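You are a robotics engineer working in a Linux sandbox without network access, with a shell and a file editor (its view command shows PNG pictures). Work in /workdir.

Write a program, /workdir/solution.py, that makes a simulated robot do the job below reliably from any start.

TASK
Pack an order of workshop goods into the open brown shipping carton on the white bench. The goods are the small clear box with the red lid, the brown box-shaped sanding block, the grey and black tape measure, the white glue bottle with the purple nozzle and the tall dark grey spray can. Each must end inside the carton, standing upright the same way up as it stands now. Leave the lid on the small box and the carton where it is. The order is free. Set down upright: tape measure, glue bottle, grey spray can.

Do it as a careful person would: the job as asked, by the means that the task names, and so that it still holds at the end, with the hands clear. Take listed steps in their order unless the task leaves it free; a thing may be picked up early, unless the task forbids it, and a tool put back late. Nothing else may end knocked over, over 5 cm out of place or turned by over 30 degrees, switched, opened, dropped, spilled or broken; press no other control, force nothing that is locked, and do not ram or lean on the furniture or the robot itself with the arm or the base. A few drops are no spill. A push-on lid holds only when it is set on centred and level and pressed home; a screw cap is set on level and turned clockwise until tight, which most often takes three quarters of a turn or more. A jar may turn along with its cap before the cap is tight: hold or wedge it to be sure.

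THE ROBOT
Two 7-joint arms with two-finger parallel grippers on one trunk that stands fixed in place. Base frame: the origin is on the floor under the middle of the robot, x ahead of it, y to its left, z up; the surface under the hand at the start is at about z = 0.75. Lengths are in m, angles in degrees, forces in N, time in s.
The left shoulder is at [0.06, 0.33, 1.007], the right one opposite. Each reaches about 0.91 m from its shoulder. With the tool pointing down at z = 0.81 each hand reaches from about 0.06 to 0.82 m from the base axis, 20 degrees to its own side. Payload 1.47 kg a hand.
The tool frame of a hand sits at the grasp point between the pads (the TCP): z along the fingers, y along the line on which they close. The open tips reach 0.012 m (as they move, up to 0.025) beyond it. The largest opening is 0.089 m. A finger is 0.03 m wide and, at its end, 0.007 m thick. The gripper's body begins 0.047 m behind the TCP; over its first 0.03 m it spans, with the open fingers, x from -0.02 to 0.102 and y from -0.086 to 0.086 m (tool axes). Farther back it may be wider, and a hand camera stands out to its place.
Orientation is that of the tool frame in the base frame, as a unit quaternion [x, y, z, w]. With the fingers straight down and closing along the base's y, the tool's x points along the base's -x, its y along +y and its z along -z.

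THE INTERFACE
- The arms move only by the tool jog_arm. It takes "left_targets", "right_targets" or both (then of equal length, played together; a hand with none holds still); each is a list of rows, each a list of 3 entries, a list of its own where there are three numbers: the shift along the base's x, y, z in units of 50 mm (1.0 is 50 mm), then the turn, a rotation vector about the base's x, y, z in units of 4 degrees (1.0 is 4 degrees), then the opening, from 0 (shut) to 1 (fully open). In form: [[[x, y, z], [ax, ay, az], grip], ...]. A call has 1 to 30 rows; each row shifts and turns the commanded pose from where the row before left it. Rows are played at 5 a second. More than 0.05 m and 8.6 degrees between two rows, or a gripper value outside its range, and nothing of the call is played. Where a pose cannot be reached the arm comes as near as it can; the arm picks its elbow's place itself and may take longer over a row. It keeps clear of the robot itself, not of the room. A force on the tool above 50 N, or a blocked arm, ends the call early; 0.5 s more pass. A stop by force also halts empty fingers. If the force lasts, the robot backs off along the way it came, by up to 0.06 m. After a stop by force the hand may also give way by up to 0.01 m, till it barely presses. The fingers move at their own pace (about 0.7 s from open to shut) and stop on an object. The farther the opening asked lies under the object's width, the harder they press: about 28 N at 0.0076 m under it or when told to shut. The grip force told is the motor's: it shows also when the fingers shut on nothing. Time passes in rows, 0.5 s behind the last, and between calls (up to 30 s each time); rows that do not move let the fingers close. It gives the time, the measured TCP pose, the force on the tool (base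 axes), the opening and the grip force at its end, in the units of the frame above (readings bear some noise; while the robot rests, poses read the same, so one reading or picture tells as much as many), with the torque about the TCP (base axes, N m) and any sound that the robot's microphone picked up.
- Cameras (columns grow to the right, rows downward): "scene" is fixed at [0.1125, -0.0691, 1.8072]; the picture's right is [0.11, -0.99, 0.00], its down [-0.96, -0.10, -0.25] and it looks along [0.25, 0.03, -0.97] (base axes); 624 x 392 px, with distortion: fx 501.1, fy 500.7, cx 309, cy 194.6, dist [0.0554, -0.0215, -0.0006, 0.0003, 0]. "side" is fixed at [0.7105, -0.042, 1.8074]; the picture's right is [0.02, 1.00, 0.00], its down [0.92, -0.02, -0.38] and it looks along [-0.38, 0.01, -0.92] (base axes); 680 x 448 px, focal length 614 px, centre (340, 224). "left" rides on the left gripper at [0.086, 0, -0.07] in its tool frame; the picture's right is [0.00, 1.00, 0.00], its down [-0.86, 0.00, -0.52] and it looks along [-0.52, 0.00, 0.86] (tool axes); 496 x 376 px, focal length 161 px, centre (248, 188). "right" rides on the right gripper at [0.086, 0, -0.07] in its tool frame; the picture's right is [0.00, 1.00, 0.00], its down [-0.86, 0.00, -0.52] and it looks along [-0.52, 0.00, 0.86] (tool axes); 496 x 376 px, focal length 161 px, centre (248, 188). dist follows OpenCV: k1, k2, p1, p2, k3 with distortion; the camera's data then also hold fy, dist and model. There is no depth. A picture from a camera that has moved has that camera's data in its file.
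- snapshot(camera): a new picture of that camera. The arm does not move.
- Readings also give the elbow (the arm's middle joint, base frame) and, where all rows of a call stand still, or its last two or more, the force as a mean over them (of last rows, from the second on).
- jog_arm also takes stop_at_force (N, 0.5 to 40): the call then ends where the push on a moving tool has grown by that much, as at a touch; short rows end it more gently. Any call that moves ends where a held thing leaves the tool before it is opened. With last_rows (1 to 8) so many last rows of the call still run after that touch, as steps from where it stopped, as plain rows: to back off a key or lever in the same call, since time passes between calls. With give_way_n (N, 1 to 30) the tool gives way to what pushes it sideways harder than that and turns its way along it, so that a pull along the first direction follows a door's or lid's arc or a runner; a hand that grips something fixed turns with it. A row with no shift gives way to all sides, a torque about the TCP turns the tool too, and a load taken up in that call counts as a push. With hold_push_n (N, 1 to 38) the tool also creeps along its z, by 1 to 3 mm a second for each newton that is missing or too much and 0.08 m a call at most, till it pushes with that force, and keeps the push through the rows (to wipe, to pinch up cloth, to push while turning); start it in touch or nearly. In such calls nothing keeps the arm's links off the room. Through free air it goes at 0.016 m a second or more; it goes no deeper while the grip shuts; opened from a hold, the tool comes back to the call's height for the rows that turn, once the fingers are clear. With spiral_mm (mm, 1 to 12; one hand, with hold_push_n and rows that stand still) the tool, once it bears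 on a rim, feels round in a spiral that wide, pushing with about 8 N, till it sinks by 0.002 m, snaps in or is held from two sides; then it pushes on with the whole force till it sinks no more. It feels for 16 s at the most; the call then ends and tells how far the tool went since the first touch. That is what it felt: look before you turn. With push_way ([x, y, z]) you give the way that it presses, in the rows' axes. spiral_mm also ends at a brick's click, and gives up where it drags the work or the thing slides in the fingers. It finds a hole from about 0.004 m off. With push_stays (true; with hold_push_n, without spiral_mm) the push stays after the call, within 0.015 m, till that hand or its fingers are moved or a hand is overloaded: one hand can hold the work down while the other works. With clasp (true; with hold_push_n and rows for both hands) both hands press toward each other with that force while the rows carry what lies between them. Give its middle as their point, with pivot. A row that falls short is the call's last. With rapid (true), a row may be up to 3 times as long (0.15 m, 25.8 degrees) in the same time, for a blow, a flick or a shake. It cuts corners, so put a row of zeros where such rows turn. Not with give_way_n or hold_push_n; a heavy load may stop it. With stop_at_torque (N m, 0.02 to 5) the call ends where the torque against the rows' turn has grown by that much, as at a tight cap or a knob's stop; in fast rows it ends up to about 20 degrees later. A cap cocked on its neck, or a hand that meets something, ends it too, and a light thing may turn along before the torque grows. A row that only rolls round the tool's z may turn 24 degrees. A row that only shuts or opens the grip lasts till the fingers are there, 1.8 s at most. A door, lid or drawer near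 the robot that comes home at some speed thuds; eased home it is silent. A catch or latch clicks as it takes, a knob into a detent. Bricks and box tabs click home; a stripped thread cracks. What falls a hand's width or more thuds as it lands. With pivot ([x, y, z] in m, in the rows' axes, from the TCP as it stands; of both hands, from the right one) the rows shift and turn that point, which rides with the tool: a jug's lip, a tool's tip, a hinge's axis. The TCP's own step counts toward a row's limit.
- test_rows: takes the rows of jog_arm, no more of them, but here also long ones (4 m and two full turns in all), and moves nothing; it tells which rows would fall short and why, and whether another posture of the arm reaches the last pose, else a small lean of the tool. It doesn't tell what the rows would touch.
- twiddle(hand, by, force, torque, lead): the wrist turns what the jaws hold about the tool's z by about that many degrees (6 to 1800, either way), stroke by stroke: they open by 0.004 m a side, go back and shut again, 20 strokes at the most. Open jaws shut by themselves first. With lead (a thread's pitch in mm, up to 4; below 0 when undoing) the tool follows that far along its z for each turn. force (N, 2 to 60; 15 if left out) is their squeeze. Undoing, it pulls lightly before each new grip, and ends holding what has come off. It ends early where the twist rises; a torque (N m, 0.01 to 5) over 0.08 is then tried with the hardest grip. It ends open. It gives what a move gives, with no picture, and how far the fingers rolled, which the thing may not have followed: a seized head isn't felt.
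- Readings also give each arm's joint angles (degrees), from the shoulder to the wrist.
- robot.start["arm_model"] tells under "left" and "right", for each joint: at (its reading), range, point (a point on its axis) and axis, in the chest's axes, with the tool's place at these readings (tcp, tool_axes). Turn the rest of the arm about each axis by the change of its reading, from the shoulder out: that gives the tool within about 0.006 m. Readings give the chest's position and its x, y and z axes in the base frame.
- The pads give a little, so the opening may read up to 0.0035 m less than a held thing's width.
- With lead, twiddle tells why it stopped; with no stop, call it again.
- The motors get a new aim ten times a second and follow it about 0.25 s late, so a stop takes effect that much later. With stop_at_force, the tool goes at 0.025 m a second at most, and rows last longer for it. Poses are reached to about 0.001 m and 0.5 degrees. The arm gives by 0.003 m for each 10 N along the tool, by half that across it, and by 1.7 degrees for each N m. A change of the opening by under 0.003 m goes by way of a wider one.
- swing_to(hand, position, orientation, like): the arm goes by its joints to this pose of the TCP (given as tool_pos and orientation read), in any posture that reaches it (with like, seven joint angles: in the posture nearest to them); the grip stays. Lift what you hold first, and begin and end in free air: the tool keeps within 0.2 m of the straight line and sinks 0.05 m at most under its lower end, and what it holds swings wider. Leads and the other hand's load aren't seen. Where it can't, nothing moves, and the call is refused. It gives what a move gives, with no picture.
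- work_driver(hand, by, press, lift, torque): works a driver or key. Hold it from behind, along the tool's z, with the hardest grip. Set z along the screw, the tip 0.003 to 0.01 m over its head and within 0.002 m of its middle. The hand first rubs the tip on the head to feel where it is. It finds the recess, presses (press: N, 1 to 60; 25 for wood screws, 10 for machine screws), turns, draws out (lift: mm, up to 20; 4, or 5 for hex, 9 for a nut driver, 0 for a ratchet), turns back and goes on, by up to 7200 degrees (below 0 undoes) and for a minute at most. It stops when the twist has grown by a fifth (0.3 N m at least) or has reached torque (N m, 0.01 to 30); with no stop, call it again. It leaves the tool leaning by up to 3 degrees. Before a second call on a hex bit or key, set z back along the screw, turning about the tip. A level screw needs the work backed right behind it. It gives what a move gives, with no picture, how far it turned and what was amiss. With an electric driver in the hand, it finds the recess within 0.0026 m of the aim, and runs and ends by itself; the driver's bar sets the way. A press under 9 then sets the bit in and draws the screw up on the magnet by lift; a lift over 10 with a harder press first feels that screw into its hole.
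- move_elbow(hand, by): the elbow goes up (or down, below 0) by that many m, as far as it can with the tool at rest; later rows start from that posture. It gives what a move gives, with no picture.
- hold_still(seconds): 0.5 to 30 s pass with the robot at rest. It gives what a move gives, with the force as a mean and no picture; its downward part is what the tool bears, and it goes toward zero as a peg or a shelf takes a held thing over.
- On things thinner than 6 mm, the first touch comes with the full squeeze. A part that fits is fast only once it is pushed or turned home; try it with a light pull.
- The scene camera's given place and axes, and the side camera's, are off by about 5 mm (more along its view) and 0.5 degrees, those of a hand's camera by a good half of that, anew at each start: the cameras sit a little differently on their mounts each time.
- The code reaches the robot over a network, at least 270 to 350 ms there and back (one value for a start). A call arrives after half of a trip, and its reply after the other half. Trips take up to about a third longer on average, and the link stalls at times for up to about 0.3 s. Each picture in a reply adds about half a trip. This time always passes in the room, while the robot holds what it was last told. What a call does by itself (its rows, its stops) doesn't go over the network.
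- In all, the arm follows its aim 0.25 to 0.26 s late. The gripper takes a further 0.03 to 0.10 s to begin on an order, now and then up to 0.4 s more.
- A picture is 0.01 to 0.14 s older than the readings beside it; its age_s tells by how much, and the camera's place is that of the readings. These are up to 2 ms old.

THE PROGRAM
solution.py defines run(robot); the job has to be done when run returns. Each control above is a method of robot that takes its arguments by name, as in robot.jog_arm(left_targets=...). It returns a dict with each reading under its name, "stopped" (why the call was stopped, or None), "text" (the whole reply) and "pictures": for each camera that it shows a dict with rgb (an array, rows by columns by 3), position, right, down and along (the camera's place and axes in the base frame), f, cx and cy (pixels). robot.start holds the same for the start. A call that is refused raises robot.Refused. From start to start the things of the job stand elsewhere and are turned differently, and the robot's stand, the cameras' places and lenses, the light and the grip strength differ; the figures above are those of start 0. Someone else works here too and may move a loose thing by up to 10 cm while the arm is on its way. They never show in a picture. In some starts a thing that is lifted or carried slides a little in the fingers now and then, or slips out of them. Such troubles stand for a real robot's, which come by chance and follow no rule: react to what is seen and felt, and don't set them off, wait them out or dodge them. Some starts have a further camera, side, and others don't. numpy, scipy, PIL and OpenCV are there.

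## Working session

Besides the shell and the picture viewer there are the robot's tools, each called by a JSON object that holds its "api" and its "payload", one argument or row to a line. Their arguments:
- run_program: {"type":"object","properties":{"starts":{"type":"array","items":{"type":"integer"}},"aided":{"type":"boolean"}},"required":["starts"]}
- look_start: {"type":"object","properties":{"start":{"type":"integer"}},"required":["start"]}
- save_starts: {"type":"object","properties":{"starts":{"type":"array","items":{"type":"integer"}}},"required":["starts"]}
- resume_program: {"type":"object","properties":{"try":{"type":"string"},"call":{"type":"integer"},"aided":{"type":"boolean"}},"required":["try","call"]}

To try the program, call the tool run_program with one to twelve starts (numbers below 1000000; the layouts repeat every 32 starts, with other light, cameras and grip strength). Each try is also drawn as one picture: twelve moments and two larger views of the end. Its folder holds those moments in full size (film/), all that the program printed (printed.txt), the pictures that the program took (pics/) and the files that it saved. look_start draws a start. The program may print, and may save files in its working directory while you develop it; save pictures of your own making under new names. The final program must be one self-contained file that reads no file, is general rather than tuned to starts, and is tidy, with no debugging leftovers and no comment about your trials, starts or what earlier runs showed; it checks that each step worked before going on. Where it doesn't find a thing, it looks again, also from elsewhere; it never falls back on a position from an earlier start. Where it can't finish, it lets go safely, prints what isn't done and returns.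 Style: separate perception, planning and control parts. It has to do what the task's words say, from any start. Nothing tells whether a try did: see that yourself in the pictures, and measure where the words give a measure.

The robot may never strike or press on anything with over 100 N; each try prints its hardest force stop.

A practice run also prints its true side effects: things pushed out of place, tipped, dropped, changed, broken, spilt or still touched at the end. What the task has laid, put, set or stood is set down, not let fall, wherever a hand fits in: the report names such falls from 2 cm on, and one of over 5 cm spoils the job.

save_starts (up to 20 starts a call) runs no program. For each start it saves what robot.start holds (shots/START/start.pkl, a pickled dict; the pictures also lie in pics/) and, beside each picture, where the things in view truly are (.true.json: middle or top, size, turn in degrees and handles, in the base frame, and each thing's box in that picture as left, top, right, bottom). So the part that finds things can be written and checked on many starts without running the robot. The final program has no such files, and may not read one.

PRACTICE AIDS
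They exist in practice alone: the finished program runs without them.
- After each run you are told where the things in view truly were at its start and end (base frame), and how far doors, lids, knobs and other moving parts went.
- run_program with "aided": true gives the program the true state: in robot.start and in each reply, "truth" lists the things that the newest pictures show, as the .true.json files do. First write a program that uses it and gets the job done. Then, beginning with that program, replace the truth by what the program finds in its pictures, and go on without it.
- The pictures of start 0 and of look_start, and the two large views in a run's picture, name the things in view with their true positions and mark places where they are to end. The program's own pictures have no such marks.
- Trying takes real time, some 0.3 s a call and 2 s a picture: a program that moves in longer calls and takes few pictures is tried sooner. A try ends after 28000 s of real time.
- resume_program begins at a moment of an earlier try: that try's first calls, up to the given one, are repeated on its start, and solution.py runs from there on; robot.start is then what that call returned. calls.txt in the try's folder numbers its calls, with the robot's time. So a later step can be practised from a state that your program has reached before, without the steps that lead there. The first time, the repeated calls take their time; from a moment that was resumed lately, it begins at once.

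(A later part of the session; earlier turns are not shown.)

```bash
cd /workdir && cat src/30_plan.py
```

```text
# ======================================================================================
# Planning
# ======================================================================================

TRAVEL_Z = BENCH_Z + 0.265  # what travels keeps above this, over the carton and the can
DIPS = (0.21, 0.15, 0.08)   # how far under travel height a thing may be carried across the bench
STRETCH_SPARE = 0.014       # the arm never straightens by more than its span less this
AMPLE, ENOUGH, LEAST = 0.025, 0.008, 0.003  # clearances: more is no better; wanted; less is not tried
COLUMN_STEPS = np.array([0.0, 0.1, 0.3, 0.5, 0.7, 0.86, 1.0])
SIDE_STEPS = np.array([0.0, 0.7, 1.0, 1.0, 1.0, 1.0, 1.0])
SLIDING_OPENING = 0.02
PLAIN = 0.002  # a grip that costs more than this is worth changing on the bench


@dataclass(frozen=True, eq=False)
class Move:
    """The hand's ways, with and without a thing, from its place of rest (first pose) up to travel height."""
    hand: str
    thing: Thing
    grip: Grip
    loaded: np.ndarray
    empty: np.ndarray
    room: float
    merit: float


@dataclass(frozen=True, eq=False)
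class Slide:
    """The hand's ways up from the first and from the last pose of a stroke with the fingertips on a thing."""
    hand: str
    thing: Thing
    first: np.ndarray
    last: np.ndarray


def grip_pose(thing, grip):
    """The tool pose for a grip, or None if the hand would not come from above with level fingers."""
    axes = thing.axes @ tool_axes([0, 0, 0, grip.heading + grip.askew, grip.lean])
    return tool_pose(thing.to_world(grip.point), axes) if abs(axes[2, 1]) < 0.1 and axes[2, 2] < -0.6 else None


def in_hand(name, grip):
    """The held thing in the tool frame."""
    axes = tool_axes([0, 0, 0, grip.heading, grip.lean]).T
    return Thing(name, axes @ np.subtract(grip.push, grip.point), axes)


def carried(held, pose):
    axes = tool_axes(pose)
    return Thing(held.name, axes @ held.origin + pose[:3], axes @ held.axes)


def release_opening(grip):
    return min(grip.width + 0.015, MAX_OPENING)


def place_balls(poses, balls):
    centres = balls[:, :3] @ np.swapaxes(tool_axes(poses), -1, -2) + poses[..., None, :3]
    return np.concatenate([centres, np.broadcast_to(balls[:, 3:], centres.shape[:-1] + (1,))], -1)


def lowest(balls):
    return (balls[..., 2] - balls[..., 3]).min(-1)


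def shortfall(poses, held):
    """How far the hand, with what it holds, is under travel height."""
    balls = hand_balls(0.05) if held is None else np.vstack([hand_balls(0.05), held.balls()])
    return TRAVEL_Z - lowest(place_balls(poses, balls))


def at_heights(column, heights):
    """The poses on a column, or straight beyond its ends, at these heights above its foot."""
    z = column[0, 2] + np.asarray(heights)
    return np.stack([z if i == 2 else np.interp(z, column[:, 2], column[:, i]) for i in range(5)], -1)


def top_of(column, dip=0.0):
    return at_heights(column, column[-1, 2] - column[0, 2] - dip)


def room_for(balls, obstacles):
    """The least distance of each set of balls (last two axes) from the obstacles."""
    room = np.full(balls.shape[:-2], 1.0)
    for obstacle in obstacles:
        room = np.minimum(room, (obstacle.distance(balls[..., :3]) - balls[..., 3]).min(-1))
    return room


def away_from(obstacles, point):
    """The level direction in which the nearest obstacle is left behind."""
    ways = ring(1, 1, 1, 0, 5)
    balls = np.c_[point + 0.03 * ways, np.zeros(len(ways))]
    return ways[room_for(balls[:, None], obstacles).argmax()]


def hold_of(grip):
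    """What is the same for all grips that leave a symmetric thing alike in the hand."""
    return (grip.lean, grip.width, *(rot_z(-grip.heading) @ grip.point).round(3) + 0.0)


def varied_grips(picks, count=6):
    """The grips of the best picks, of which no two hold the thing alike."""
    varied = {}
    for pick in picks:
        if pick.merit > picks[0].merit - 0.012:
            varied.setdefault(hold_of(pick.grip), pick.grip)
    return list(varied.values())[:count]


def gaps_between(earlier, later):
    """For two lists of (move, swept balls): the room that each earlier thing leaves each later move."""
    swept = np.array([balls for _, balls in later])
    low = lowest(np.swapaxes(swept, 0, 1)) < BENCH_Z + earlier[0][0].thing.kind.height + AMPLE
    return np.array([room_for(swept[:, low], [move.thing]) for move, _ in earlier], np.float32)


def best_combination(options, beam=250):
    """One option of each list, by a beam search that looks ahead; returns their numbers and their rooms."""
    rooms = [np.float32([[move.room for move, _ in found]]) for found in options]
    costs = [np.float32([move.room - move.merit for move, _ in found]) for found in options]
    plans = np.zeros((1, 0), int)
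    for k, found in enumerate(options):
        gaps = {i: gaps_between(found, options[i]) for i in range(k + 1, len(options))}
        merits = [(rooms[i] - costs[i])[np.arange(len(plans)), plans[:, i]][:, None] for i in range(k)]
        merits += [rooms[k] - costs[k]]
        merits += [(np.minimum(rooms[i][:, None], gaps[i]) - costs[i]).max(-1) for i in gaps]
        merits = np.maximum(np.broadcast_arrays(*merits), -0.01)
        total = merits.sum(0) + 3 * merits.min(0)
        total += np.random.default_rng(0).uniform(0, 0.001, total.shape)  # keeps ties varied
        rows, columns = np.unravel_index(np.argsort(-total, axis=None)[:beam], total.shape)
        plans = np.c_[plans[rows], columns]
        rooms = [np.minimum(room[rows], gaps[i][columns]) if i in gaps else room[rows] for i, room in enumerate(rooms)]
    return plans[0], np.array([room[0, i] for room, i in zip(rooms, plans[0])])


def others(things, *names):
    return [thing for name, thing in things.items() if name not in names]


class Planner:
    def __init__(self, arms):
        self.arms = arms
        self.mishaps = []  # tool poses that could not be reached or gave no hold

    def packer(self, carton):
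        return min(HANDS, key=lambda hand: np.linalg.norm(self.arms[hand].shoulder - carton.origin))

    def doubt(self, poses):
        """How much clearance it is worth to keep away from earlier mishaps."""
        total = np.zeros(poses.shape[:-1])
        for mishap in self.mishaps:
            total += 0.02 * ((np.linalg.norm(poses[..., :3] - mishap[:3], axis=-1) < 0.035)
                             & (np.abs(wrap(poses[..., 3:] - mishap[3:])).max(-1) < 0.6))
        return total

    def within_reach(self, hand, poses):
        """The poses, drawn in toward the shoulder as far as the arm needs at their height."""
        arm, poses = self.arms[hand], poses.copy()
        for _ in range(3):
            wrist = arm.solve(poses)[1] - arm.shoulder
            allowed = np.sqrt(np.maximum((arm.span - STRETCH_SPARE) ** 2 - wrist[..., 2] ** 2, 0))
            excess = np.maximum(np.hypot(wrist[..., 0], wrist[..., 1]) - allowed, 0)
            poses[..., :2] -= excess[..., None] * unit(wrist[..., :2])
        return poses

    def raised(self, hand, pose, height):
        return self.within_reach(hand, np.r_[pose[:2], max(pose[2], height), pose[3:]][None])[0]

    def arm_balls(self, hand, poses, opening):
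        """Balls over hand, wrist and forearm, and the arm's ease in these poses: 0 at a limit, 1 with a reserve."""
        arm, fingers = self.arms[hand], tool_axes(poses)[..., 2]
        joints, wrist, forearm = arm.solve(poses)
        across = unit(np.cross(forearm, fingers))
        links = [(wrist, 0.043), (wrist + 0.045 * across, 0.04), (wrist - 0.045 * across, 0.04),
                 (0.5 * (wrist + poses[..., :3] - 0.19 * fingers), 0.04)]
        links += [(wrist - back * forearm, 0.048) for back in (0.05, 0.1, 0.15, 0.2)]
        links = np.stack([np.concatenate([c, np.full(c.shape[:-1] + (1,), r)], -1) for c, r in links], -2)
        balls = np.concatenate([place_balls(poses, hand_balls(opening)), links], -2)
        low = np.maximum(arm.limits[:, 0], np.radians([-360, -360, -360, -360, -108, 7, -360]))
        high = np.minimum(arm.limits[:, 1], np.radians([360, 360, 360, 176, 108, 360, 360]))
        reserves = [np.minimum(joints - low, high - joints).min(-1) / np.radians(8),
                    (arm.span - np.linalg.norm(wrist - arm.shoulder, axis=-1)) / (STRETCH_SPARE - 0.003),
                    ((balls[..., :-4, 0] - balls[..., :-4, 3]).min(-1) - arm.shoulder[0] - 0.055) / 0.02]
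        return balls, np.min(reserves, axis=0) * (lowest(balls) > BENCH_Z + 0.003)

    def columns(self, hand, poses, held, aside=(0.0, 0.0, 0.0)):
        """Ways up from these poses to travel height, which may step aside at first."""
        columns = np.repeat(poses[:, None], len(COLUMN_STEPS), 1)
        columns[..., 2] += shortfall(poses, held)[:, None] * COLUMN_STEPS
        columns[..., :3] += SIDE_STEPS[:, None] * np.asarray(aside)[..., None, :]
        columns[:, 2:] = self.within_reach(hand, columns[:, 2:])
        return columns

    def swept(self, hand, columns, held, opening, reserve=1.0):
        """For each column: the balls that arm and load sweep, and whether the arm can follow it."""
        balls, ease = self.arm_balls(hand, columns, opening)
        if held is not None:
            balls = np.concatenate([balls, place_balls(columns, held.balls())], -2)
        return balls.reshape(len(columns), -1, 4).astype(np.float32), (ease > reserve).all(-1)

    def pick(self, hand, thing, grip, obstacles, reserve=1.0):
        """The way to pick a thing up with this grip, drawing it out from under an overhang if need be."""
        pose, held = grip_pose(thing, grip), in_hand(thing.name, grip)
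        if pose is None:
            return None
        empty = self.columns(hand, pose[None], held)
        balls, easy = self.swept(hand, empty, None, grip.opening, reserve)
        room = min(room_for(balls, obstacles)[0], AMPLE)
        if not easy[0] or room < LEAST:
            return None
        pulls = np.array([0, 0.025, 0.05])
        loaded = self.columns(hand, np.tile(pose, (3, 1)), held, pulls[:, None] * away_from(obstacles, thing.middle))
        balls, easy = self.swept(hand, loaded[:, 1:], held, grip.width, reserve)
        rooms = np.where(easy, np.minimum(room_for(balls, obstacles), room), 0)
        best = np.argmax(rooms - 0.1 * pulls)
        if rooms[best] < LEAST:
            return None
        slant = np.linalg.norm(loaded[best, -1, :2] - pose[:2])
        merit = rooms[best] - grip.cost - 0.03 * slant - 0.001 * np.cos(pose[3]) - self.doubt(pose)
        return Move(hand, thing, grip, loaded[best], empty[0], rooms[best], merit)

    def picks(self, hand, thing, obstacles, need=LEAST):
        """The ways to pick a thing up, the best first."""
        moves = [self.pick(hand, thing, grip, obstacles)
                 for grip in (thing.kind.grips if thing.upright else thing.kind.righting)]
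        return sorted((move for move in moves if move and move.room >= need), key=lambda move: -move.merit)

    def places(self, hand, name, grip, spots, obstacles):
        """The ways to stand a held thing on spots (x, y, z, yaw), with the balls that each sweeps."""
        held, opening = in_hand(name, grip), release_opening(grip)
        offset = rot_z(spots[:, 3]) @ np.subtract(grip.point, grip.push)
        poses = np.c_[spots[:, :3] + offset, spots[:, 3] + grip.heading, np.full(len(spots), grip.lean)]
        balls, easy = self.swept(hand, poses[:, None], held, opening)
        keep = easy & (room_for(balls, obstacles) > LEAST)
        if not keep.any():
            return []
        backward = -0.02 * (abs(grip.lean) > 0.9) * tool_axes(poses[keep])[..., 2] * [1, 1, 0]
        columns = self.columns(hand, poses[keep], held, backward)
        balls, easy = self.swept(hand, columns, held, opening)
        rooms = np.minimum(room_for(balls, obstacles), AMPLE)
        slants = np.linalg.norm(columns[:, -1, :2] - columns[:, 0, :2], axis=1)
        merits = rooms - grip.cost - 0.03 * slants - self.doubt(poses[keep])
        return [(Move(hand, standing(name, *spot), grip, column, column, room, merit), swept)
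                for spot, column, room, merit, swept, ok in zip(spots[keep], columns, rooms, merits, balls, easy)
                if ok and room > LEAST]

    def carton_places(self, hand, name, grips, carton, obstacles, count=400):
        """A varied choice of ways to stand a thing in the carton."""
        walls, slim = carton.kind.solids[0], name in ("glue", "can")
        shares = grid((-1, -1, 0), (1, 1, 0), 0.1 if name == "box" else 0.125)
        turns = np.radians(range(0, 360, 30 if slim else 15))
        margin = KINDS[name].solids[0].half_y + 0.011
        feet = carton.to_world(shares * [walls.half_x - margin, walls.half_y - margin, 0] + CARTON_FLOOR * UP)
        found = []
        for grip in grips:
            spots = np.c_[np.repeat(feet, len(turns), 0), np.tile(carton.yaw + turns - grip.heading, len(feet))]
            found += self.places(hand, name, grip, spots, [carton] + obstacles)
        found.sort(key=lambda f: -f[0].merit)
        for cell in (0.006, 0.012, 0.018, 0.024, 0.032, 0.045):
            varied = {}
            for move, swept in found:
                turn = 0 if slim else round(2 * wrap(move.thing.yaw - carton.yaw, np.pi))
                varied.setdefault((*np.round(move.thing.origin[:2] / cell), turn), (move, swept))
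            if len(varied) <= count:
                break
        return list(varied.values())

    def route(self, hand, start, goal, held=None, dip=0.0):
        """Poses from start to goal at travel height less the dip, turning as the wrist allows; and if they are easy."""
        best = None
        for extra in (0, -2 * np.pi, 2 * np.pi):
            poses = np.linspace(start, np.r_[goal[:3], start[3] + wrap(goal[3] - start[3]) + extra, goal[4]], 25)
            poses[1:-1, 2] += np.maximum(shortfall(poses[1:-1], held) - dip, 0)
            poses[1:-1] = self.within_reach(hand, poses[1:-1])
            joints = np.unwrap(self.arms[hand].solve(poses)[0], axis=0)
            roll = np.abs(joints[:, 6]).max()
            if best is None or roll < best[0] - 0.1:
                smooth = np.abs(np.diff(joints, axis=0)).max() < 0.4 and roll < np.radians(176)
                best = roll, poses[1:], smooth and np.abs(joints[:, 4]).max() < np.radians(115)
        return best[1:]

    def dip(self, pick, put, obstacles):
        """How far under travel height the thing can be carried from the pick to the put with room to spare."""
        held = in_hand(pick.thing.name, pick.grip)
        for dip in DIPS:
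            poses, smooth = self.route(pick.hand, top_of(pick.loaded, dip), top_of(put.loaded, dip), held, dip)
            balls, easy = self.swept(pick.hand, poses[None], held, pick.grip.width, 0.5)
            if smooth and easy[0] and room_for(balls, obstacles)[0] > 0.025:
                return dip
        return 0.0

    def lookout(self, hand, place, lean=0.35):
        """A pose with the hand's camera high above a place (x, y)."""
        outward = unit(np.subtract(place, self.arms[hand].shoulder[:2]))
        back = HandCamera.PLACE[0] * np.cos(lean) + HandCamera.PLACE[2] * np.sin(lean)
        pose = np.r_[place - back * outward, BENCH_Z, np.arctan2(outward[1], outward[0]), lean]
        return self.raised(hand, pose, BENCH_Z + 0.39)

    def side_look(self, thing, side, obstacles):
        """The hand and column whose foot gives the best look at one broad side of a low thing, or None."""
        heading = thing.yaw + side * np.pi / 2
        away, height, lean = grid((0, 0.11, -0.5), (0.1, 0.26, 0), (0.025, 0.03, 0.25)).T
        feet = thing.origin + np.outer(away, rot_z(heading)[:, 0]) + np.outer(height, UP)
        poses = np.c_[feet, np.full(len(feet), heading), lean]
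        sight = feet + tool_axes(poses) @ HandCamera.PLACE - thing.middle
        shares = np.linspace(0.2, 1, 12)[:, None]
        cone = np.concatenate([thing.middle + shares * sight[:, None], 0.03 * (1 - shares) + 0 * sight[:, None, :1]], -1)
        worth = np.minimum(np.hypot(*sight.T[:2]) / dot(sight, sight), 3.5) * (room_for(cone, obstacles) > 0)
        best, best_worth = None, 0.0
        for hand in HANDS:
            columns = self.columns(hand, poses, None)
            balls, easy = self.swept(hand, columns, None, MAX_OPENING)
            worths = (worth + height) * (worth > 0) * easy * (room_for(balls, obstacles + [thing]) > 0.02)
            if worths.max() > best_worth:
                best, best_worth = (hand, columns[worths.argmax()]), worths.max()
        return best

    def carton_place(self, things, name, grips, waiting):
        """Where to stand a thing in the carton, and the least room that this leaves it and the waiting things."""
        carton = things["carton"]
        hand = self.packer(carton)
        inside = {other: things[other] for other in things.keys() - {"carton"} if lies_in(carton, things[other].middle)}
        options = [self.carton_places(hand, name, grips, carton, others(inside, name))]
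        if not options[0]:
            return None, -1.0
        for later in waiting:
            picks = self.picks(hand, things[later], [carton], ENOUGH) if things[later].upright else []
            if not picks or picks[0].grip.cost > PLAIN:  # it can be stood elsewhere and gripped anew
                picks = []
            plain = [grip for grip in KINDS[later].grips if grip.cost < PLAIN and grip.heading == 0]
            options.append(self.carton_places(hand, later, varied_grips(picks) or plain, carton,
                                              others(inside, name, *waiting)))
        plan, rooms = best_combination([found for found in options if found])
        return options[0][plan[0]][0], rooms.min() if all(options) else 0.0

    def bench_place(self, things, pick, places):
        """Where to stand a picked thing on the bench so that the packing hand takes it with ease."""
        name, obstacles = pick.thing.name, others(things, pick.thing.name)
        places, to_edge = np.split(places[places[:, 3] > 0.06], [3], axis=1)
        free = np.minimum(room_for(np.c_[places + 0.02 * UP, 0 * to_edge][:, None], obstacles), 0.14)
        liking = (0.15 * free + 0.08 * np.minimum(to_edge[:, 0], 0.15)
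                  - 0.02 * np.linalg.norm(places[:, :2] - [0.4, 0], axis=1))
        turns = np.radians(range(0, 360, 20))
        for place in places[np.argsort(-liking)[:60:4]]:
            spots = np.c_[np.tile(place, (len(turns), 1)), turns]
            moves = [move for move, _ in self.places(pick.hand, name, pick.grip, spots, obstacles)]
            moves.sort(key=lambda m: 0.002 * abs(wrap(m.loaded[0, 3] - pick.loaded[0, 3])) - m.merit)
            for move in moves[:6]:
                easy = self.route(pick.hand, pick.loaded[-1], move.loaded[-1], in_hand(name, pick.grip))[1]
                if move.room > 0.015 and easy and self.picks(self.packer(things["carton"]), move.thing, obstacles, 0.02):
                    return move
        return None

    def relay(self, things, name, places, need):
        """A pick by either hand and a place on the bench for it."""
        picks = [pick for hand in HANDS for pick in self.picks(hand, things[name], others(things, name), need)]
        for pick in sorted(picks, key=lambda move: -move.merit)[:8]:
            put = self.bench_place(things, pick, places)
            if put:
                return pick, put
        return None

    def stroke(self, thing, shift, obstacles):
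        """The best way for either hand to set its fingertips on a thing and move them by the shift."""
        balls, solid = thing.balls(), thing.kind.solids[0]
        top = np.r_[thing.to_world(UP * solid.top / 2)[:2], (balls[:, 2] + balls[:, 3]).max()]
        ahead, heading, lean = grid((0, 0, -0.6), (0.012, 6.2, 0.6), (0.012, np.pi / 8, 0.3)).T
        poses = np.c_[top + ahead[:, None] * unit(shift), heading, lean]
        tips = np.c_[-0.013 * np.sign(lean.round(2)), 0 * lean, 0 * lean + finger_reach(SLIDING_OPENING)]
        poses[:, :3] -= (tool_axes(poses) @ tips[..., None])[..., 0]
        best, best_merit = None, -1.0
        for hand in HANDS:
            ways = [self.columns(hand, poses + np.r_[share * shift, 0, 0], None) for share in (0, 0.5, 1)]
            balls, easy = self.swept(hand, np.concatenate(ways, 1), None, SLIDING_OPENING)
            rooms = np.minimum(room_for(balls, obstacles), AMPLE)
            merits = np.where(easy & (rooms > 0.005), rooms - 0.2 * ahead - 0.004 * np.abs(lean) - self.doubt(poses), -1)
            if merits.max() > best_merit:
                best, best_merit = Slide(hand, thing, ways[0][merits.argmax()], ways[2][merits.argmax()]), merits.max()
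        return best

    def slide(self, things, name, places):
        """The way to slide a low thing toward an open place until it can be gripped."""
        thing, obstacles, carton = things[name], others(things, name), things["carton"]
        if thing.upright and name not in ("box", "block"):
            return None
        if lies_in(carton, thing.middle):
            places = carton.to_world(grid((-0.1, -0.06, 0), (0.1, 0.06, 0), 0.02))
        shifts = sorted((places[:, :3] - thing.middle) * [1, 1, 0], key=np.linalg.norm)
        wanted = min(room_for(thing.balls(), obstacles), ENOUGH) - 0.002
        for shift in (shift for shift in shifts if 0.025 < np.linalg.norm(shift) < 0.13):
            path = [replace(thing, origin=thing.origin + share * shift) for share in (0.25, 0.5, 0.75, 1)]
            if (min(room_for(step.balls(), obstacles) for step in path) > wanted
                    and any(self.picks(hand, path[-1], obstacles, 0.016) for hand in HANDS)):
                slide = self.stroke(thing, shift, obstacles)
                if slide:
                    return slide
        return None

    def pick_for(self, put, picks):
        """The best of the picks that suit a put, with an eye on how far the wrist turns between them."""
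        def merit(pick):
            poses, smooth = self.route(pick.hand, pick.loaded[-1], put.loaded[-1])
            return pick.merit - 0.0012 * abs(poses[-1, 3] - poses[0, 3]) + 0.01 * smooth

        return max((pick for pick in picks if hold_of(pick.grip) == hold_of(put.grip)), key=merit)

    def next_step(self, things, waiting, places):
        """The next pick and place, into the carton or upright onto a better place on the bench; or a slide."""
        hand = self.packer(things["carton"])
        for need, need_in_carton in ((ENOUGH, 0.006), (LEAST, LEAST), (LEAST, -1.0)):
            stuck = []
            for name in waiting:
                thing, rest = things[name], [other for other in waiting if other != name]
                picks = self.picks(hand, thing, others(things, name), need) if thing.upright else []
                if picks:
                    put, room = self.carton_place(things, name, varied_grips(picks), rest)
                    if room > need_in_carton:
                        return self.pick_for(put, picks), put
                frees = any(self.picks(h, things[other], others(things, other, name), need)
                            for other in stuck for h in HANDS)
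                awkward = not picks or picks[0].grip.cost > PLAIN
                step = self.relay(things, name, places, need) if awkward or frees else None
                if not picks and not step:
                    stuck.append(name)
                    if need < ENOUGH or not any(self.picks(h, thing, others(things, *rest, name), need) for h in HANDS):
                        step = self.slide(things, name, places)
                if step:
                    return step
        return None
```

```bash
cd /workdir && cat src/40_control.py src/50_job.py
```

```text
# ======================================================================================
# Control
# ======================================================================================

FAST, CAREFUL, FEELING, CREEP = 0.044, 0.028, 0.009, 0.0016  # the length of a row
MAX_TURN = np.radians(7.5)
TOUCH_FORCE, SLIDING_FORCE = 3.0, 5.0


class Body:
    """Moves the two hands along tool poses and keeps the newest readings."""

    def __init__(self, robot):
        self.robot, self.reading = robot, robot.start
        self.opening = {hand: MAX_OPENING for hand in HANDS}

    def frame(self, hand):
        axes = Rotation.from_quat(self.reading[f"{hand}_orientation"]).as_matrix()
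        return np.array(self.reading[f"{hand}_tool_pos"]), axes

    def pose(self, hand):
        return tool_pose(*self.frame(hand))

    def joints(self, hand):
        return np.radians(self.reading[f"{hand}_joint angles"])

    def width(self, hand):
        return self.reading[f"{hand}_width"]

    def holds(self, hand):
        return self.opening[hand] == 0 and self.width(hand) > 0.006

    def is_at(self, hand, pose, tolerance=0.008):
        error = self.pose(hand) - pose
        return np.linalg.norm(error[:3]) < tolerance and np.abs(wrap(error[3:])).max() < 8 * tolerance

    def picture(self, hand):
        return self.robot.snapshot(camera=hand)["pictures"][hand]

    def play(self, hand, steps, **options):
        """Plays steps (shift, turn) and returns why the robot stopped early, or None."""
        grip = float(np.clip(self.opening[hand] / MAX_OPENING, 0, 1))
        rows = [[(shift / 0.05).tolist(), (np.degrees(turn) / 4).tolist(), grip] for shift, turn in steps]
        for first in range(0, len(rows), 30):
            try:
                self.reading = self.robot.jog_arm(**{f"{hand}_targets": rows[first:first + 30]}, **options)
            except self.robot.Refused as refusal:
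                return str(refusal)
            if self.reading["stopped"]:
                break
        return self.reading["stopped"]

    def follow(self, hand, poses, pace=FAST, **options):
        """Moves through the poses, with a gentle start and end."""
        path = np.vstack([self.pose(hand), poses])
        path[:, 3] = np.unwrap(path[:, 3])
        change = np.diff(path, axis=0)
        turn_pace = MAX_TURN * max(pace / FAST, 0.5)
        effort = np.maximum(np.linalg.norm(change[:, :3], axis=1) / pace, np.hypot(*change[:, 3:].T) / turn_pace)
        effort = np.r_[0, np.cumsum(effort + 1e-6)]
        shares = np.r_[0.3, 0.7, np.ones(max(int(np.ceil(effort[-1])) - 2, 0)), 0.7, 0.3]
        marks = np.cumsum(shares) / shares.sum() * effort[-1]
        samples = np.stack([np.interp(marks, effort, column) for column in path.T], -1)
        position, axes = self.frame(hand)
        shifts = np.diff(np.vstack([position, samples[:, :3]]), axis=0)
        frames = Rotation.from_matrix(np.concatenate([axes[None], tool_axes(samples)]))
        return self.play(hand, zip(shifts, (frames[1:] * frames[:-1].inv()).as_rotvec()), **options)

    def feel(self, hand, poses, pace=FEELING):
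        """Moves slowly through the poses and tells whether something stopped the hand."""
        return self.follow(hand, poses, pace, stop_at_force=TOUCH_FORCE) is not None

    def draw(self, hand, pose):
        """Moves slowly to a pose while pressing lightly downward."""
        self.follow(hand, [pose], FEELING / 2, hold_push_n=SLIDING_FORCE, push_way=[0.0, 0.0, -1.0], stop_at_force=15.0)

    def set_opening(self, hand, opening):
        self.opening[hand] = opening
        return self.play(hand, [(np.zeros(3), np.zeros(3))] * 2)

    def swing(self, hand, pose, joints):
        """Takes the arm by its joints to a pose and posture; tells whether it could."""
        try:
            self.reading = self.robot.swing_to(
                hand=hand, position=pose[:3].tolist(), like=np.degrees(joints).tolist(),
                orientation=Rotation.from_matrix(tool_axes(pose)).as_quat().tolist())
        except self.robot.Refused:
            return False
        return not self.reading["stopped"]

    def raise_elbow(self, hand):
        with suppress(self.robot.Refused):
            self.reading = self.robot.move_elbow(hand=hand, by=0.3)


# ======================================================================================
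# The job
# ======================================================================================

SIDE = {"left": 1, "right": -1}
SWING_Z = BENCH_Z + 0.39
PARK = {hand: np.array([0.3, 0.6 * side, SWING_Z, 0.0, 0.0]) for hand, side in SIDE.items()}
# Places (x, y on the hand's own side) above which each hand looks, in the first and in further surveys.
SURVEYS = ([(0.42, 0.3), (0.6, 0.05)], [(0.36, 0.08), (0.62, 0.3), (0.45, 0.5)], [(0.34, 0.3), (0.48, 0.15), (0.7, 0.1)])
MAX_STEPS = 16       # for each of the goods
LOOK_HEIGHT = 0.078  # the hand looks again from this far above its gripping pose
MAX_SLIDE = 0.055    # a thing that has slid farther down is no longer between the fingers


class Setback(Exception):
    """A step did not work out. lost names a thing that may have gone anywhere; mishap is a pose to avoid."""

    def __init__(self, message, lost=None, mishap=None):
        super().__init__(message)
        self.lost, self.mishap = lost, mishap


class Job:
    def __init__(self, robot):
        self.body, self.scene = Body(robot), Scene()
        self.planner = Planner({hand: ArmModel(robot.start, hand) for hand in HANDS})
        self.cameras = {}
        self.working = None  # the hand that is not parked
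        self.steps = {name: 0 for name in GOODS}
        self.fallen = set()  # things that got away and have not been seen upright for certain since

    # ---- moving about and looking ----

    def rise(self, hand, column, dip=0.0):
        """Goes up a column from where the hand is, to travel height less the dip."""
        pose, top = self.body.pose(hand), top_of(column, dip)
        if top[2] > pose[2] + 0.01:
            heights = np.linspace(min(pose[2] + 0.02, top[2]), top[2], 12) - column[0, 2]
            self.body.follow(hand, np.vstack([pose + [0, 0, 0.01, 0, 0], at_heights(column, heights)]), CAREFUL)

    def descend(self, hand, column, height, pace=FEELING):
        """Feels its way down a column to a height above its foot; tells whether something stopped the hand."""
        heights = np.linspace(self.body.pose(hand)[2] - column[0, 2], height, 12)
        return self.body.feel(hand, at_heights(column, heights), pace)

    def swing_over(self, hand, goal):
        """Takes the empty hand high above the goal, with the arm in the posture that the planner assumes."""
        here = self.body.pose(hand)
        if here[2] < SWING_Z - 0.02:
            self.body.follow(hand, [self.planner.raised(hand, here, SWING_Z)])
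        poses = (self.planner.raised(hand, goal, SWING_Z + more) for more in (0, 0.06, 0.12))
        return any(self.body.swing(hand, pose, self.planner.arms[hand].solve(pose)[0]) for pose in poses)

    def travel(self, hand, goal, held=None, dip=0.0):
        """Goes to a pose at travel height less the dip, once the other hand has made room; tells if it got there."""
        if self.working not in (None, hand):
            self.park(self.working)
        self.working = hand
        self.rise(hand, self.planner.columns(hand, self.body.pose(hand)[None], held)[0], dip)
        if held is None and self.swing_over(hand, goal):
            self.body.follow(hand, [goal])
        else:
            self.body.follow(hand, self.planner.route(hand, self.body.pose(hand), goal, held, dip)[0], CAREFUL)
            if self.planner.arms[hand].elbow_error(self.body.joints(hand), self.body.pose(hand)) > 0.08:
                self.body.raise_elbow(hand)
        return self.body.is_at(hand, goal, 0.02)

    def park(self, hand):
        self.travel(hand, PARK[hand])
        self.working = None

    def view(self, hand, picture, held=None):
        view = View(picture, self.cameras[hand], self.body.width(hand), held, self.scene.things.get("carton"))
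        self.scene.remember(view)
        return view

    def look(self, hand, held=None):
        return self.view(hand, self.body.picture(hand), held)

    def look_over(self, hand, places):
        """Views from above these places; the first ones that a hand takes also calibrate its camera."""
        self.body.opening[hand] = MAX_OPENING
        pictures = []
        for place in places:
            self.travel(hand, self.planner.lookout(hand, place))
            pictures.append(self.body.picture(hand))
        if hand not in self.cameras:
            self.cameras[hand] = HandCamera(pictures)
        return [self.view(hand, picture) for picture in pictures]

    def look_into_carton(self):
        carton = self.scene.carton
        places = carton.to_world([[0.075, 0.03, 0], [-0.075, -0.03, 0]])[:, :2]
        views = self.look_over(self.planner.packer(carton), places)
        self.scene.find_carton(views)
        return views

    def survey(self):
        """Looks over the bench, from ever other places, until the carton and all goods are known."""
        views = []
        for places in SURVEYS:
            if all(name in self.scene.things for name in GOODS):
                return
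            for hand in HANDS:
                views += self.look_over(hand, [(x, SIDE[hand] * y) for x, y in places])
            if "carton" not in self.scene.things:
                self.scene.find_carton(views)
            if "carton" in self.scene.things:
                latest = views[-2 * len(places):] + self.look_into_carton()
                for name in GOODS:
                    if name not in self.scene.things:
                        self.scene.find(name, latest)
                self.scene.find_vessels(latest)

    def search_after(self, hand, name):
        """Finds a thing that has got away, and checks on the others that it may have struck."""
        last = self.scene.things.pop(name).middle[:2]
        places = np.clip([last + [0.04, 0.1], last + [0.04, -0.1]], (0.36, -0.5), (0.7, 0.5))
        self.scene.review(self.look_over(hand, places) + self.look_into_carton())
        self.survey()
        self.fallen.add(name)

    def check_rolls(self):
        """Looks from both sides at fallen things that may only seem upright from above."""
        things = self.scene.things
        for name in [name for name in self.fallen if name in ROLLED and name in things and things[name].upright]:
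            views = []
            for hand, column in filter(None, [self.planner.side_look(things[name], side, others(things, name))
                                              for side in (1, -1)]):
                self.body.opening[hand] = MAX_OPENING
                if self.travel(hand, column[-1]):
                    self.descend(hand, column, 0.0)
                    views.append(self.look(hand))
                    self.rise(hand, column)
            if views:
                self.scene.tell_roll(name, views)
            if things[name].upright:
                self.fallen.discard(name)

    # ---- picking up ----

    def hover(self, hand, thing, column):
        """Goes to the top of a column and makes sure that the thing is still about where it was; returns the view."""
        if not self.travel(hand, column[-1]):
            raise Setback(f"the hand did not get above the {thing.kind.label}", mishap=column[0])
        view = self.look(hand)
        self.scene.watch(thing.name, view)
        self.locate(thing, view)
        return view

    def locate(self, thing, view, tolerance=0.03):
        """Notes the thing's place as the view shows it; returns how far that is from the expected one."""
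        sighting = self.scene.nearby(thing.name, [view])
        shift = shift_between(sighting.thing, thing)
        if not (sighting.plausible if shift < 0.012 else sighting.convincing):
            self.scene.rule_out(thing)
            raise Setback(f"the {thing.kind.label} is not where it was seen", lost=thing.name)
        self.scene.things[thing.name] = sighting.thing
        if shift > tolerance:
            raise Setback(f"the {thing.kind.label} is at another place now")
        return shift

    def aim(self, pick):
        """The pick, corrected to the thing's newest place."""
        things, name = self.scene.things, pick.thing.name
        corrected = self.planner.pick(pick.hand, things[name], pick.grip, others(things, name), reserve=0.4)
        if corrected is None or corrected.room < min(pick.room - 0.004, ENOUGH):
            raise Setback(f"this grip on the {pick.thing.kind.label} lacks room", mishap=pick.empty[0])
        return corrected

    def reach_down(self, pick, height):
        hand, column = pick.hand, pick.empty
        if self.descend(hand, column, height) or not self.body.is_at(hand, at_heights(column, height)):
            raise Setback(f"the hand was stopped on its way to the {pick.thing.kind.label}", mishap=column[0])

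    def home_in(self, pick, high_view):
        """Brings the open hand low over the thing and corrects its aim until a look confirms it."""
        for _ in range(3):
            pick = self.aim(pick)
            self.reach_down(pick, LOOK_HEIGHT)
            view = self.look(pick.hand)
            shift = self.locate(pick.thing, view)
            if shift < 0.006 and high_view:
                self.scene.things[pick.thing.name] = self.scene.refit(pick.thing.name, [high_view, view]).thing
            if shift < 0.012:
                return self.aim(pick)
            high_view = None
        raise Setback(f"the place of the {pick.thing.kind.label} stays in doubt", mishap=pick.empty[0])

    def close_on(self, pick):
        """Goes down to the thing, looking on the way and once more at the end, and grips it."""
        body, hand, label = self.body, pick.hand, pick.thing.kind.label
        body.opening[hand] = pick.grip.opening
        view = self.hover(hand, pick.thing, pick.empty)
        try:
            pick = self.home_in(pick, view)
            self.reach_down(pick, 0.0)
            if self.scene.has_moved(pick.thing.name, self.look(hand)):
                raise Setback(f"the {label} is no longer between the fingers", mishap=pick.empty[0])
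            body.set_opening(hand, 0)
            if abs(body.width(hand) - pick.grip.width) > 0.006:
                body.set_opening(hand, pick.grip.opening)
                raise Setback(f"the fingers did not close squarely on the {label}", mishap=pick.empty[0])
        except Setback:
            self.rise(hand, pick.empty)
            raise
        return pick

    def check_hold(self, hand, held, column=None):
        """Notices if the thing has slipped out, and then takes the empty hand up."""
        if not self.body.holds(hand):
            self.scene.things[held.name] = carried(held, self.body.pose(hand))
            if column is not None:
                self.rise(hand, column)
            raise Setback(f"the {held.kind.label} slipped out of the fingers", lost=held.name)

    # ---- setting down ----

    def touch_down(self, hand, column):
        """Goes down a column until hand or load rests on something; returns how far above its foot, or infinity.

        A load that slides in the fingers feels like a touch, so an early touch has to be felt twice.
        """
        body, loaded = self.body, self.body.holds(hand)
        touch, height = np.inf, body.pose(hand)[2] - column[0, 2]
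        for _ in range(8):
            if height < 0.027 or touch < np.inf:
                stopped = self.descend(hand, column, max(height - 0.04, -0.018), CREEP)
            else:
                stopped = self.descend(hand, column, 0.022)
            height = body.pose(hand)[2] - column[0, 2]
            if body.holds(hand) != loaded or (height < -0.014 and not stopped):
                break
            if stopped and (height < 0.004 or touch - height < 0.005):
                return height if body.is_at(hand, at_heights(column, height), 0.012) else np.inf
            touch = height if stopped else np.inf
        return np.inf

    def lower(self, put, held, trusting):
        """Lowers the held thing; tells whether it stands on its place.

        It touches down early if it has slid, but also if it meets a neighbour: that takes trust in the place.
        """
        height = self.touch_down(put.hand, put.loaded)
        self.check_hold(put.hand, held, put.loaded)
        return height < (MAX_SLIDE if trusting else 0.025)

    def place_is_free(self, put, held):
        """Looks at the place from above, for things may have moved there."""
        scene, name = self.scene, put.thing.name
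        view = self.look(put.hand, held)
        scene.track_carton(view)
        scene.watch(name, view)
        balls = self.planner.swept(put.hand, put.loaded[None], held, release_opening(put.grip))[0]
        return room_for(balls, others(scene.things, name))[0] > LEAST

    def other_place(self, put, waiting):
        scene, name = self.scene, put.thing.name
        if lies_in(scene.carton, put.thing.origin):
            return self.planner.carton_place(scene.things, name, [put.grip], waiting)[0]
        return self.planner.bench_place(scene.things, put, scene.open_places())

    def set_down(self, pick, put, waiting):
        """Stands the held thing on its place or, failing that, back where it was; returns the way taken."""
        hand, held, planner = pick.hand, in_hand(pick.thing.name, pick.grip), self.planner
        dip, missed = planner.dip(pick, put, others(self.scene.things, held.name)), False
        self.rise(hand, pick.loaded, dip)
        self.check_hold(hand, held, pick.loaded)
        for _ in range(4):
            arrived = self.travel(hand, top_of(put.loaded, dip), held, dip)
            self.check_hold(hand, held)
            if not arrived or self.place_is_free(put, held):
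                if arrived and self.lower(put, held, trusting=missed or put.room > 0.012):
                    return put
                planner.mishaps.append(put.loaded[0])
                missed = True
                if arrived:
                    self.rise(hand, put.loaded)
                    self.check_hold(hand, held)
            put, dip = self.other_place(put, waiting), 0.0
            if put is None:
                break
        self.travel(hand, pick.loaded[-1], held)
        self.check_hold(hand, held)
        self.lower(pick, held, trusting=True)
        planner.mishaps.append(pick.loaded[0])
        return pick

    def transfer(self, pick, put, waiting):
        body, scene, hand, name = self.body, self.scene, pick.hand, pick.thing.name
        pick = self.close_on(pick)
        scene.ruled_out[name].clear()
        put = self.set_down(pick, put, waiting)
        off = (body.pose(hand) - put.loaded[0])[:3] * [1, 1, 0]
        scene.things[name] = expected = replace(put.thing, origin=put.thing.origin + off)
        body.set_opening(hand, release_opening(pick.grip))
        self.rise(hand, put.empty)
        sighting = scene.refit(name, [self.look(hand)])
        if not sighting.plausible or shift_between(sighting.thing, expected) > 0.025:
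            raise Setback(f"the {put.thing.kind.label} is not seen standing where it was put", lost=name)
        scene.note(sighting.thing)

    def slide(self, slide):
        """Sets the fingertips on a thing and draws it along with them."""
        body, scene, hand, thing = self.body, self.scene, slide.hand, slide.thing
        body.opening[hand] = SLIDING_OPENING
        self.hover(hand, thing, slide.first)
        if shift_between(scene.things[thing.name], thing) > 0.01:
            return
        if self.touch_down(hand, slide.first) > 0.025:
            self.rise(hand, slide.first)
            raise Setback(f"the fingertips missed the {thing.kind.label}", mishap=slide.first[0])
        body.draw(hand, body.pose(hand) + slide.last[0] - slide.first[0])
        self.rise(hand, slide.last)
        self.locate(thing, self.look(hand), np.inf)
        if shift_between(scene.things[thing.name], thing) < 0.01:
            raise Setback(f"the {thing.kind.label} did not follow the fingertips", mishap=slide.first[0])

    # ---- the whole ----

    def waiting(self):
        return [name for name in GOODS
                if name in self.scene.things and not self.scene.packed(name) and self.steps[name] < MAX_STEPS]

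    def take(self, step, waiting):
        """Takes a planned step, and after a setback finds out how things stand."""
        first = step if isinstance(step, Slide) else step[0]
        self.steps[first.thing.name] += 1
        try:
            if isinstance(step, Slide):
                self.slide(step)
            else:
                self.transfer(*step, [name for name in waiting if name != first.thing.name])
        except Setback as setback:
            print(f"Looking again: {setback}.")
            if setback.mishap is not None:
                self.planner.mishaps.append(setback.mishap)
            if setback.lost:
                self.search_after(first.hand, setback.lost)

    def pack(self):
        """Takes step after step until even a fresh look at everything leaves none to take."""
        fresh_look = False
        while True:
            self.check_rolls()
            waiting = self.waiting()
            step = self.planner.next_step(self.scene.things, waiting, self.scene.open_places())
            if step:
                self.take(step, waiting)
            elif fresh_look:
                return
            else:
                self.inspect(waiting)
            fresh_look = not step

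    def inspect(self, waiting):
        """Checks all that is in the carton, and finds anew what is not."""
        for places in self.scene.ruled_out.values():
            places.clear()
        self.scene.review(self.look_into_carton())
        for name in waiting:
            self.scene.things.pop(name, None)
        self.survey()

    def let_go(self, hand):
        """Sets down whatever the hand still holds, on what lies right below it."""
        if self.body.holds(hand):
            pose = self.body.pose(hand)
            self.body.feel(hand, [np.r_[pose[:2], BENCH_Z, pose[3:]]])
            self.body.set_opening(hand, min(self.body.width(hand) + 0.015, MAX_OPENING))

    def run(self):
        try:
            for hand in HANDS:
                self.park(hand)
            self.survey()
            if "carton" in self.scene.things:
                self.pack()
            else:
                print("The carton was not found.")
        except Exception as error:  # whatever went wrong, the hands still have to come clear
            print(f"Giving up: {error!r}.")
        if self.working:
            self.let_go(self.working)
            self.park(self.working)
        undone = [KINDS[name].label for name in GOODS if not self.scene.packed(name)]
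        print(f"Not standing in the carton: {', '.join(undone)}." if undone else "All goods stand in the carton.")


def run(robot):
    Job(robot).run()
```

```bash
cd /workdir && cat dev/wrap.py dev/ed.py dev/lg.sh; sed -n 265,282p src/20_perception.py; ls runs | tail -30
```

```text
# ---------------- development wrapper ----------------
import pickle,time,builtins,traceback,sys as _sys
_LOG=open('log.txt','w');np.set_printoptions(precision=3,suppress=True,linewidth=200)
_NM={'peg box':'box','sanding block':'block','tape measure':'tape','glue bottle':'glue','grey primer can':'can','carton':'carton','measuring jug':'jug','latex dish':'dish'}
_N=[0];_MAX=420;_T={};_L=[];_J=[]
def _stack(n=3):
    f=_sys._getframe(2);o=[]
    while f and len(o)<n:
        if f.f_code.co_name not in('picture','look','play','follow','feel','descend','<lambda>','w','<listcomp>','jog_arm','snapshot'): o.append(f.f_code.co_name)
        f=f.f_back
    return '<'.join(o)
def _say(*a): builtins.print('%.0f'%_J[0].body.reading['time'] if _J else '',*a,file=_LOG,flush=True)
def print(*a):
    if a[0].startswith('Giving up'): a=a+(traceback.format_exc()[-900:],)
    _say('PRINT',*a);builtins.print('%.0f'%_J[0].body.reading['time'],*a)
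def _th(t):
    s='%s(%.3f,%.3f,%.0f%s)'%(t.name,*t.middle[:2],np.degrees(t.yaw),'' if t.upright else ',lying')
    if t.name in _T:
        u=_T[t.name];c=np.array(u.get('centre',u.get('top')));e=(t.middle-c)[:2]*1000
        s+='[e %.0f,%.0f,%.0f%s]'%(*e,0 if t.name=='can' else np.degrees(wrap(t.yaw-np.radians(u['yaw']),np.pi)),' tilt%.0f'%u['tilt'] if u.get('tilt',0)>3 else '')
    return s
_INJ={};_PLAN=None
def _inject(kw):
    f=_sys._getframe(2);names=[];held=None
    while f:
        names.append(f.f_code.co_name)
        if f.f_code.co_name=='transfer': held=f.f_locals.get('held')
        f=f.f_back
    if held is None or held.name not in _INJ: return
    phase,share=_INJ[held.name];key=[a for a in kw if a.endswith('_targets')][0];rows=kw[key]
    if rows[0][2]!=0 or len(rows)<8: return
    if names[2]!={'lift':'transfer','carry':'travel'}[phase]: return
    k=min(int(share*len(rows)),len(rows)-5);g=min((_J[0].body.width(key[:-8])+0.012)/0.089,1)
    for r in rows[k:k+2]: r[2]=g
    _say('INJECT',held.name,phase,share,k,len(rows));del _INJ[held.name]
class _Proxy:
    def __init__(s,r): s.r=r;s.start=r.start;s.Refused=r.Refused;s.take(r.start)
    def take(s,o):
        for t in o.get('truth') or []:
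            if t['name'] in _NM: _T[_NM[t['name']]]=t
    def __getattr__(s,k):
        f=getattr(s.r,k)
        def g(**kw):
            _N[0]+=1
            if _N[0]>_MAX: raise SystemExit('call limit')
            if k=='jog_arm' and _INJ: _inject(kw)
            try: o=f(**kw)
            except s.Refused as e: _say('REFUSED',k,str(e)[:200]);raise
            s.take(o)
            if k=='snapshot':
                c=kw['camera'];p=dict(o['pictures'][c]);p['rgb']=cv2.imencode('.png',p['rgb'])[1]
                _L.append(dict(cam=c,tag=_stack(),pic=p,truth=o.get('truth'),reading={a:b for a,b in _J[0].body.reading.items() if a not in('pictures','truth','text')},things={n:(t.origin,t.axes) for n,t in _J[0].scene.things.items()},held=None))
                _say('  pic',len(_L)-1,c,_stack())
            else:
                h=kw.get('hand') or('left' if 'left_targets' in kw else 'right')
                p=tool_pose(np.array(o[h+'_tool_pos']),Rotation.from_quat(o[h+'_orientation']).as_matrix())
                _say('   ',k[:3],h[0],_stack(2),p[:3],np.degrees(p[3:]).round(),'w',o[h+'_width'],'F',o[h+'_force'],'elb %.0f'%(100*_J[0].planner.arms[h].elbow_error(np.radians(o[h+'_joint angles']),p)),(o['stopped'] or '')[:70],*[str(o[a])[:80] for a in o if 'reach' in a or 'sound' in a])
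            return o
        return g
def _patch(cls,name,show):
    f=getattr(cls,name)
    def w(self,*a,**k):
        t0=time.process_time();o=f(self,*a,**k);m=show(self,a,o)
        if m: _say(' ',name,m,'cpu %.1f'%(time.process_time()-t0))
        return o
    setattr(cls,name,w)
def _si(s): return _th(s.thing)+' q%.2f c%.1f'%(s.quality,s.cover)
def _mv(m): return '%s %s room %.0f lean %.0f pose %s'%(m.hand,_th(m.thing),m.room*1000,np.degrees(m.grip.lean),m.loaded[0])
def _held(s,a,o):
    if len(a)>2 and a[2] is not None: _L[-1]['held']=(a[2].name,a[2].origin,a[2].axes)
_patch(Job,'view',_held)
_patch(Scene,'nearby',lambda s,a,o:_si(o))
_patch(Scene,'refit',lambda s,a,o:_si(o))
_patch(Scene,'has_moved',lambda s,a,o:str(o)+' '+_si(s.in_place(a[0],[a[1]])))
_patch(Scene,'find',lambda s,a,o:_si(s.in_place(a[0],a[1])) if a[0] in s.things else a[0]+' not found')
_patch(Scene,'tell_roll',lambda s,a,o:_th(s.things[a[0]])+' %d views'%len(a[1]))
_patch(Planner,'dip',lambda s,a,o:str(o) if o else '')
_patch(Scene,'find_carton',lambda s,a,o:_th(s.carton) if 'carton' in s.things else 'none')
_patch(Scene,'find_vessels',lambda s,a,o:' '.join(_th(s.things[n]) for n in VESSELS if n in s.things))
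_patch(Scene,'track_carton',lambda s,a,o:_th(s.carton))
_patch(Planner,'next_step',lambda s,a,o:'none' if not o else 'SLIDE %s %s %s %s'%(o.hand,_th(o.thing),o.first[0],o.last[0]) if isinstance(o,Slide) else ' -> '.join(_mv(m) for m in o))
def run(robot):
    job=Job(_Proxy(robot));_J.append(job)
    if _PLAN:
        rng=np.random.default_rng(int(abs(sum(robot.start['left_tool_pos']))*1e4)+_PLAN['seed'])
        for n in rng.choice(_PLAN['names'],_PLAN['count'],replace=False): _INJ[str(n)]=(str(rng.choice(_PLAN['phases'])),round(rng.uniform(.15,.7),2))
        print('inject',_INJ)
    try: job.run()
    except (Exception,SystemExit): print(traceback.format_exc()[-900:])
    finally:
        _say('END',*[_th(t) for t in job.scene.things.values()])
        pickle.dump(dict(log=_L,start={k:v for k,v in robot.start.items() if k!='pictures'}),open('log2.pkl','wb'))
def sub(f,a,b,n=1):
    s=open(f).read();assert s.count(a)>=1,(f,a);assert n!=1 or s.count(a)==1,(f,a,s.count(a));open(f,'w').write(s.replace(a,b))
def between(f,a,b,new):
    s=open(f).read();i=s.index(a);j=s.index(b,i);open(f,'w').write(s[:i]+new+s[j:])
M,S,P,C,J=['/workdir/src/%s.py'%n for n in('10_model','20_perception','30_plan','40_control','50_job')]
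#!/bin/bash
# lg.sh run from to
awk -v a=$2 -v b=$3 '$1>=a && $1<=b' /workdir/runs/$1/log.txt | grep -v "refit\|swi \|look_over\|swing_over\|travel<park\|_carton\|back_up" | sed 's/ cpu.*//; s/ elb 0//; s/stopped in row/STOP/; s/(right hand)://; s/(left hand)://; s/the force on the tool changed.*/force/; s/  */ /g' | cut -c1-${4:-200}
    for _ in range(rounds):
        trials = spots[:, None] + moves
        values = measure(trials.reshape(-1, 4)).reshape(len(spots), -1)
        best = values.argmax(1)
        spots = trials[np.arange(len(spots)), best]
        if not best.any():
            break
    return spots, values.max(1)


def distinct(spots, values, count, apart, turn):
    """The best spots, of which no two are alike."""
    kept = []
    for spot in spots[np.argsort(-values)[:40 * count]]:
        if all(np.hypot(*(spot - k)[:2]) > apart or abs(wrap(spot[3] - k[3])) > turn for k in kept):
            kept.append(spot)
            if len(kept) == count:
                break
015_start25
015_start26
015_start3
015_start4
016_start10
016_start20
016_start25
016_start6
016_start7
016_start8
017_start10
018_start10
018_start12
018_start13
018_start17
018_start24
018_start25
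018_start7
019_start7
020_start15
020_start25
020_start39
020_start4
020_start57
020_start7
021_start6
022_start18
022_start29
023_start38
024_start38
```

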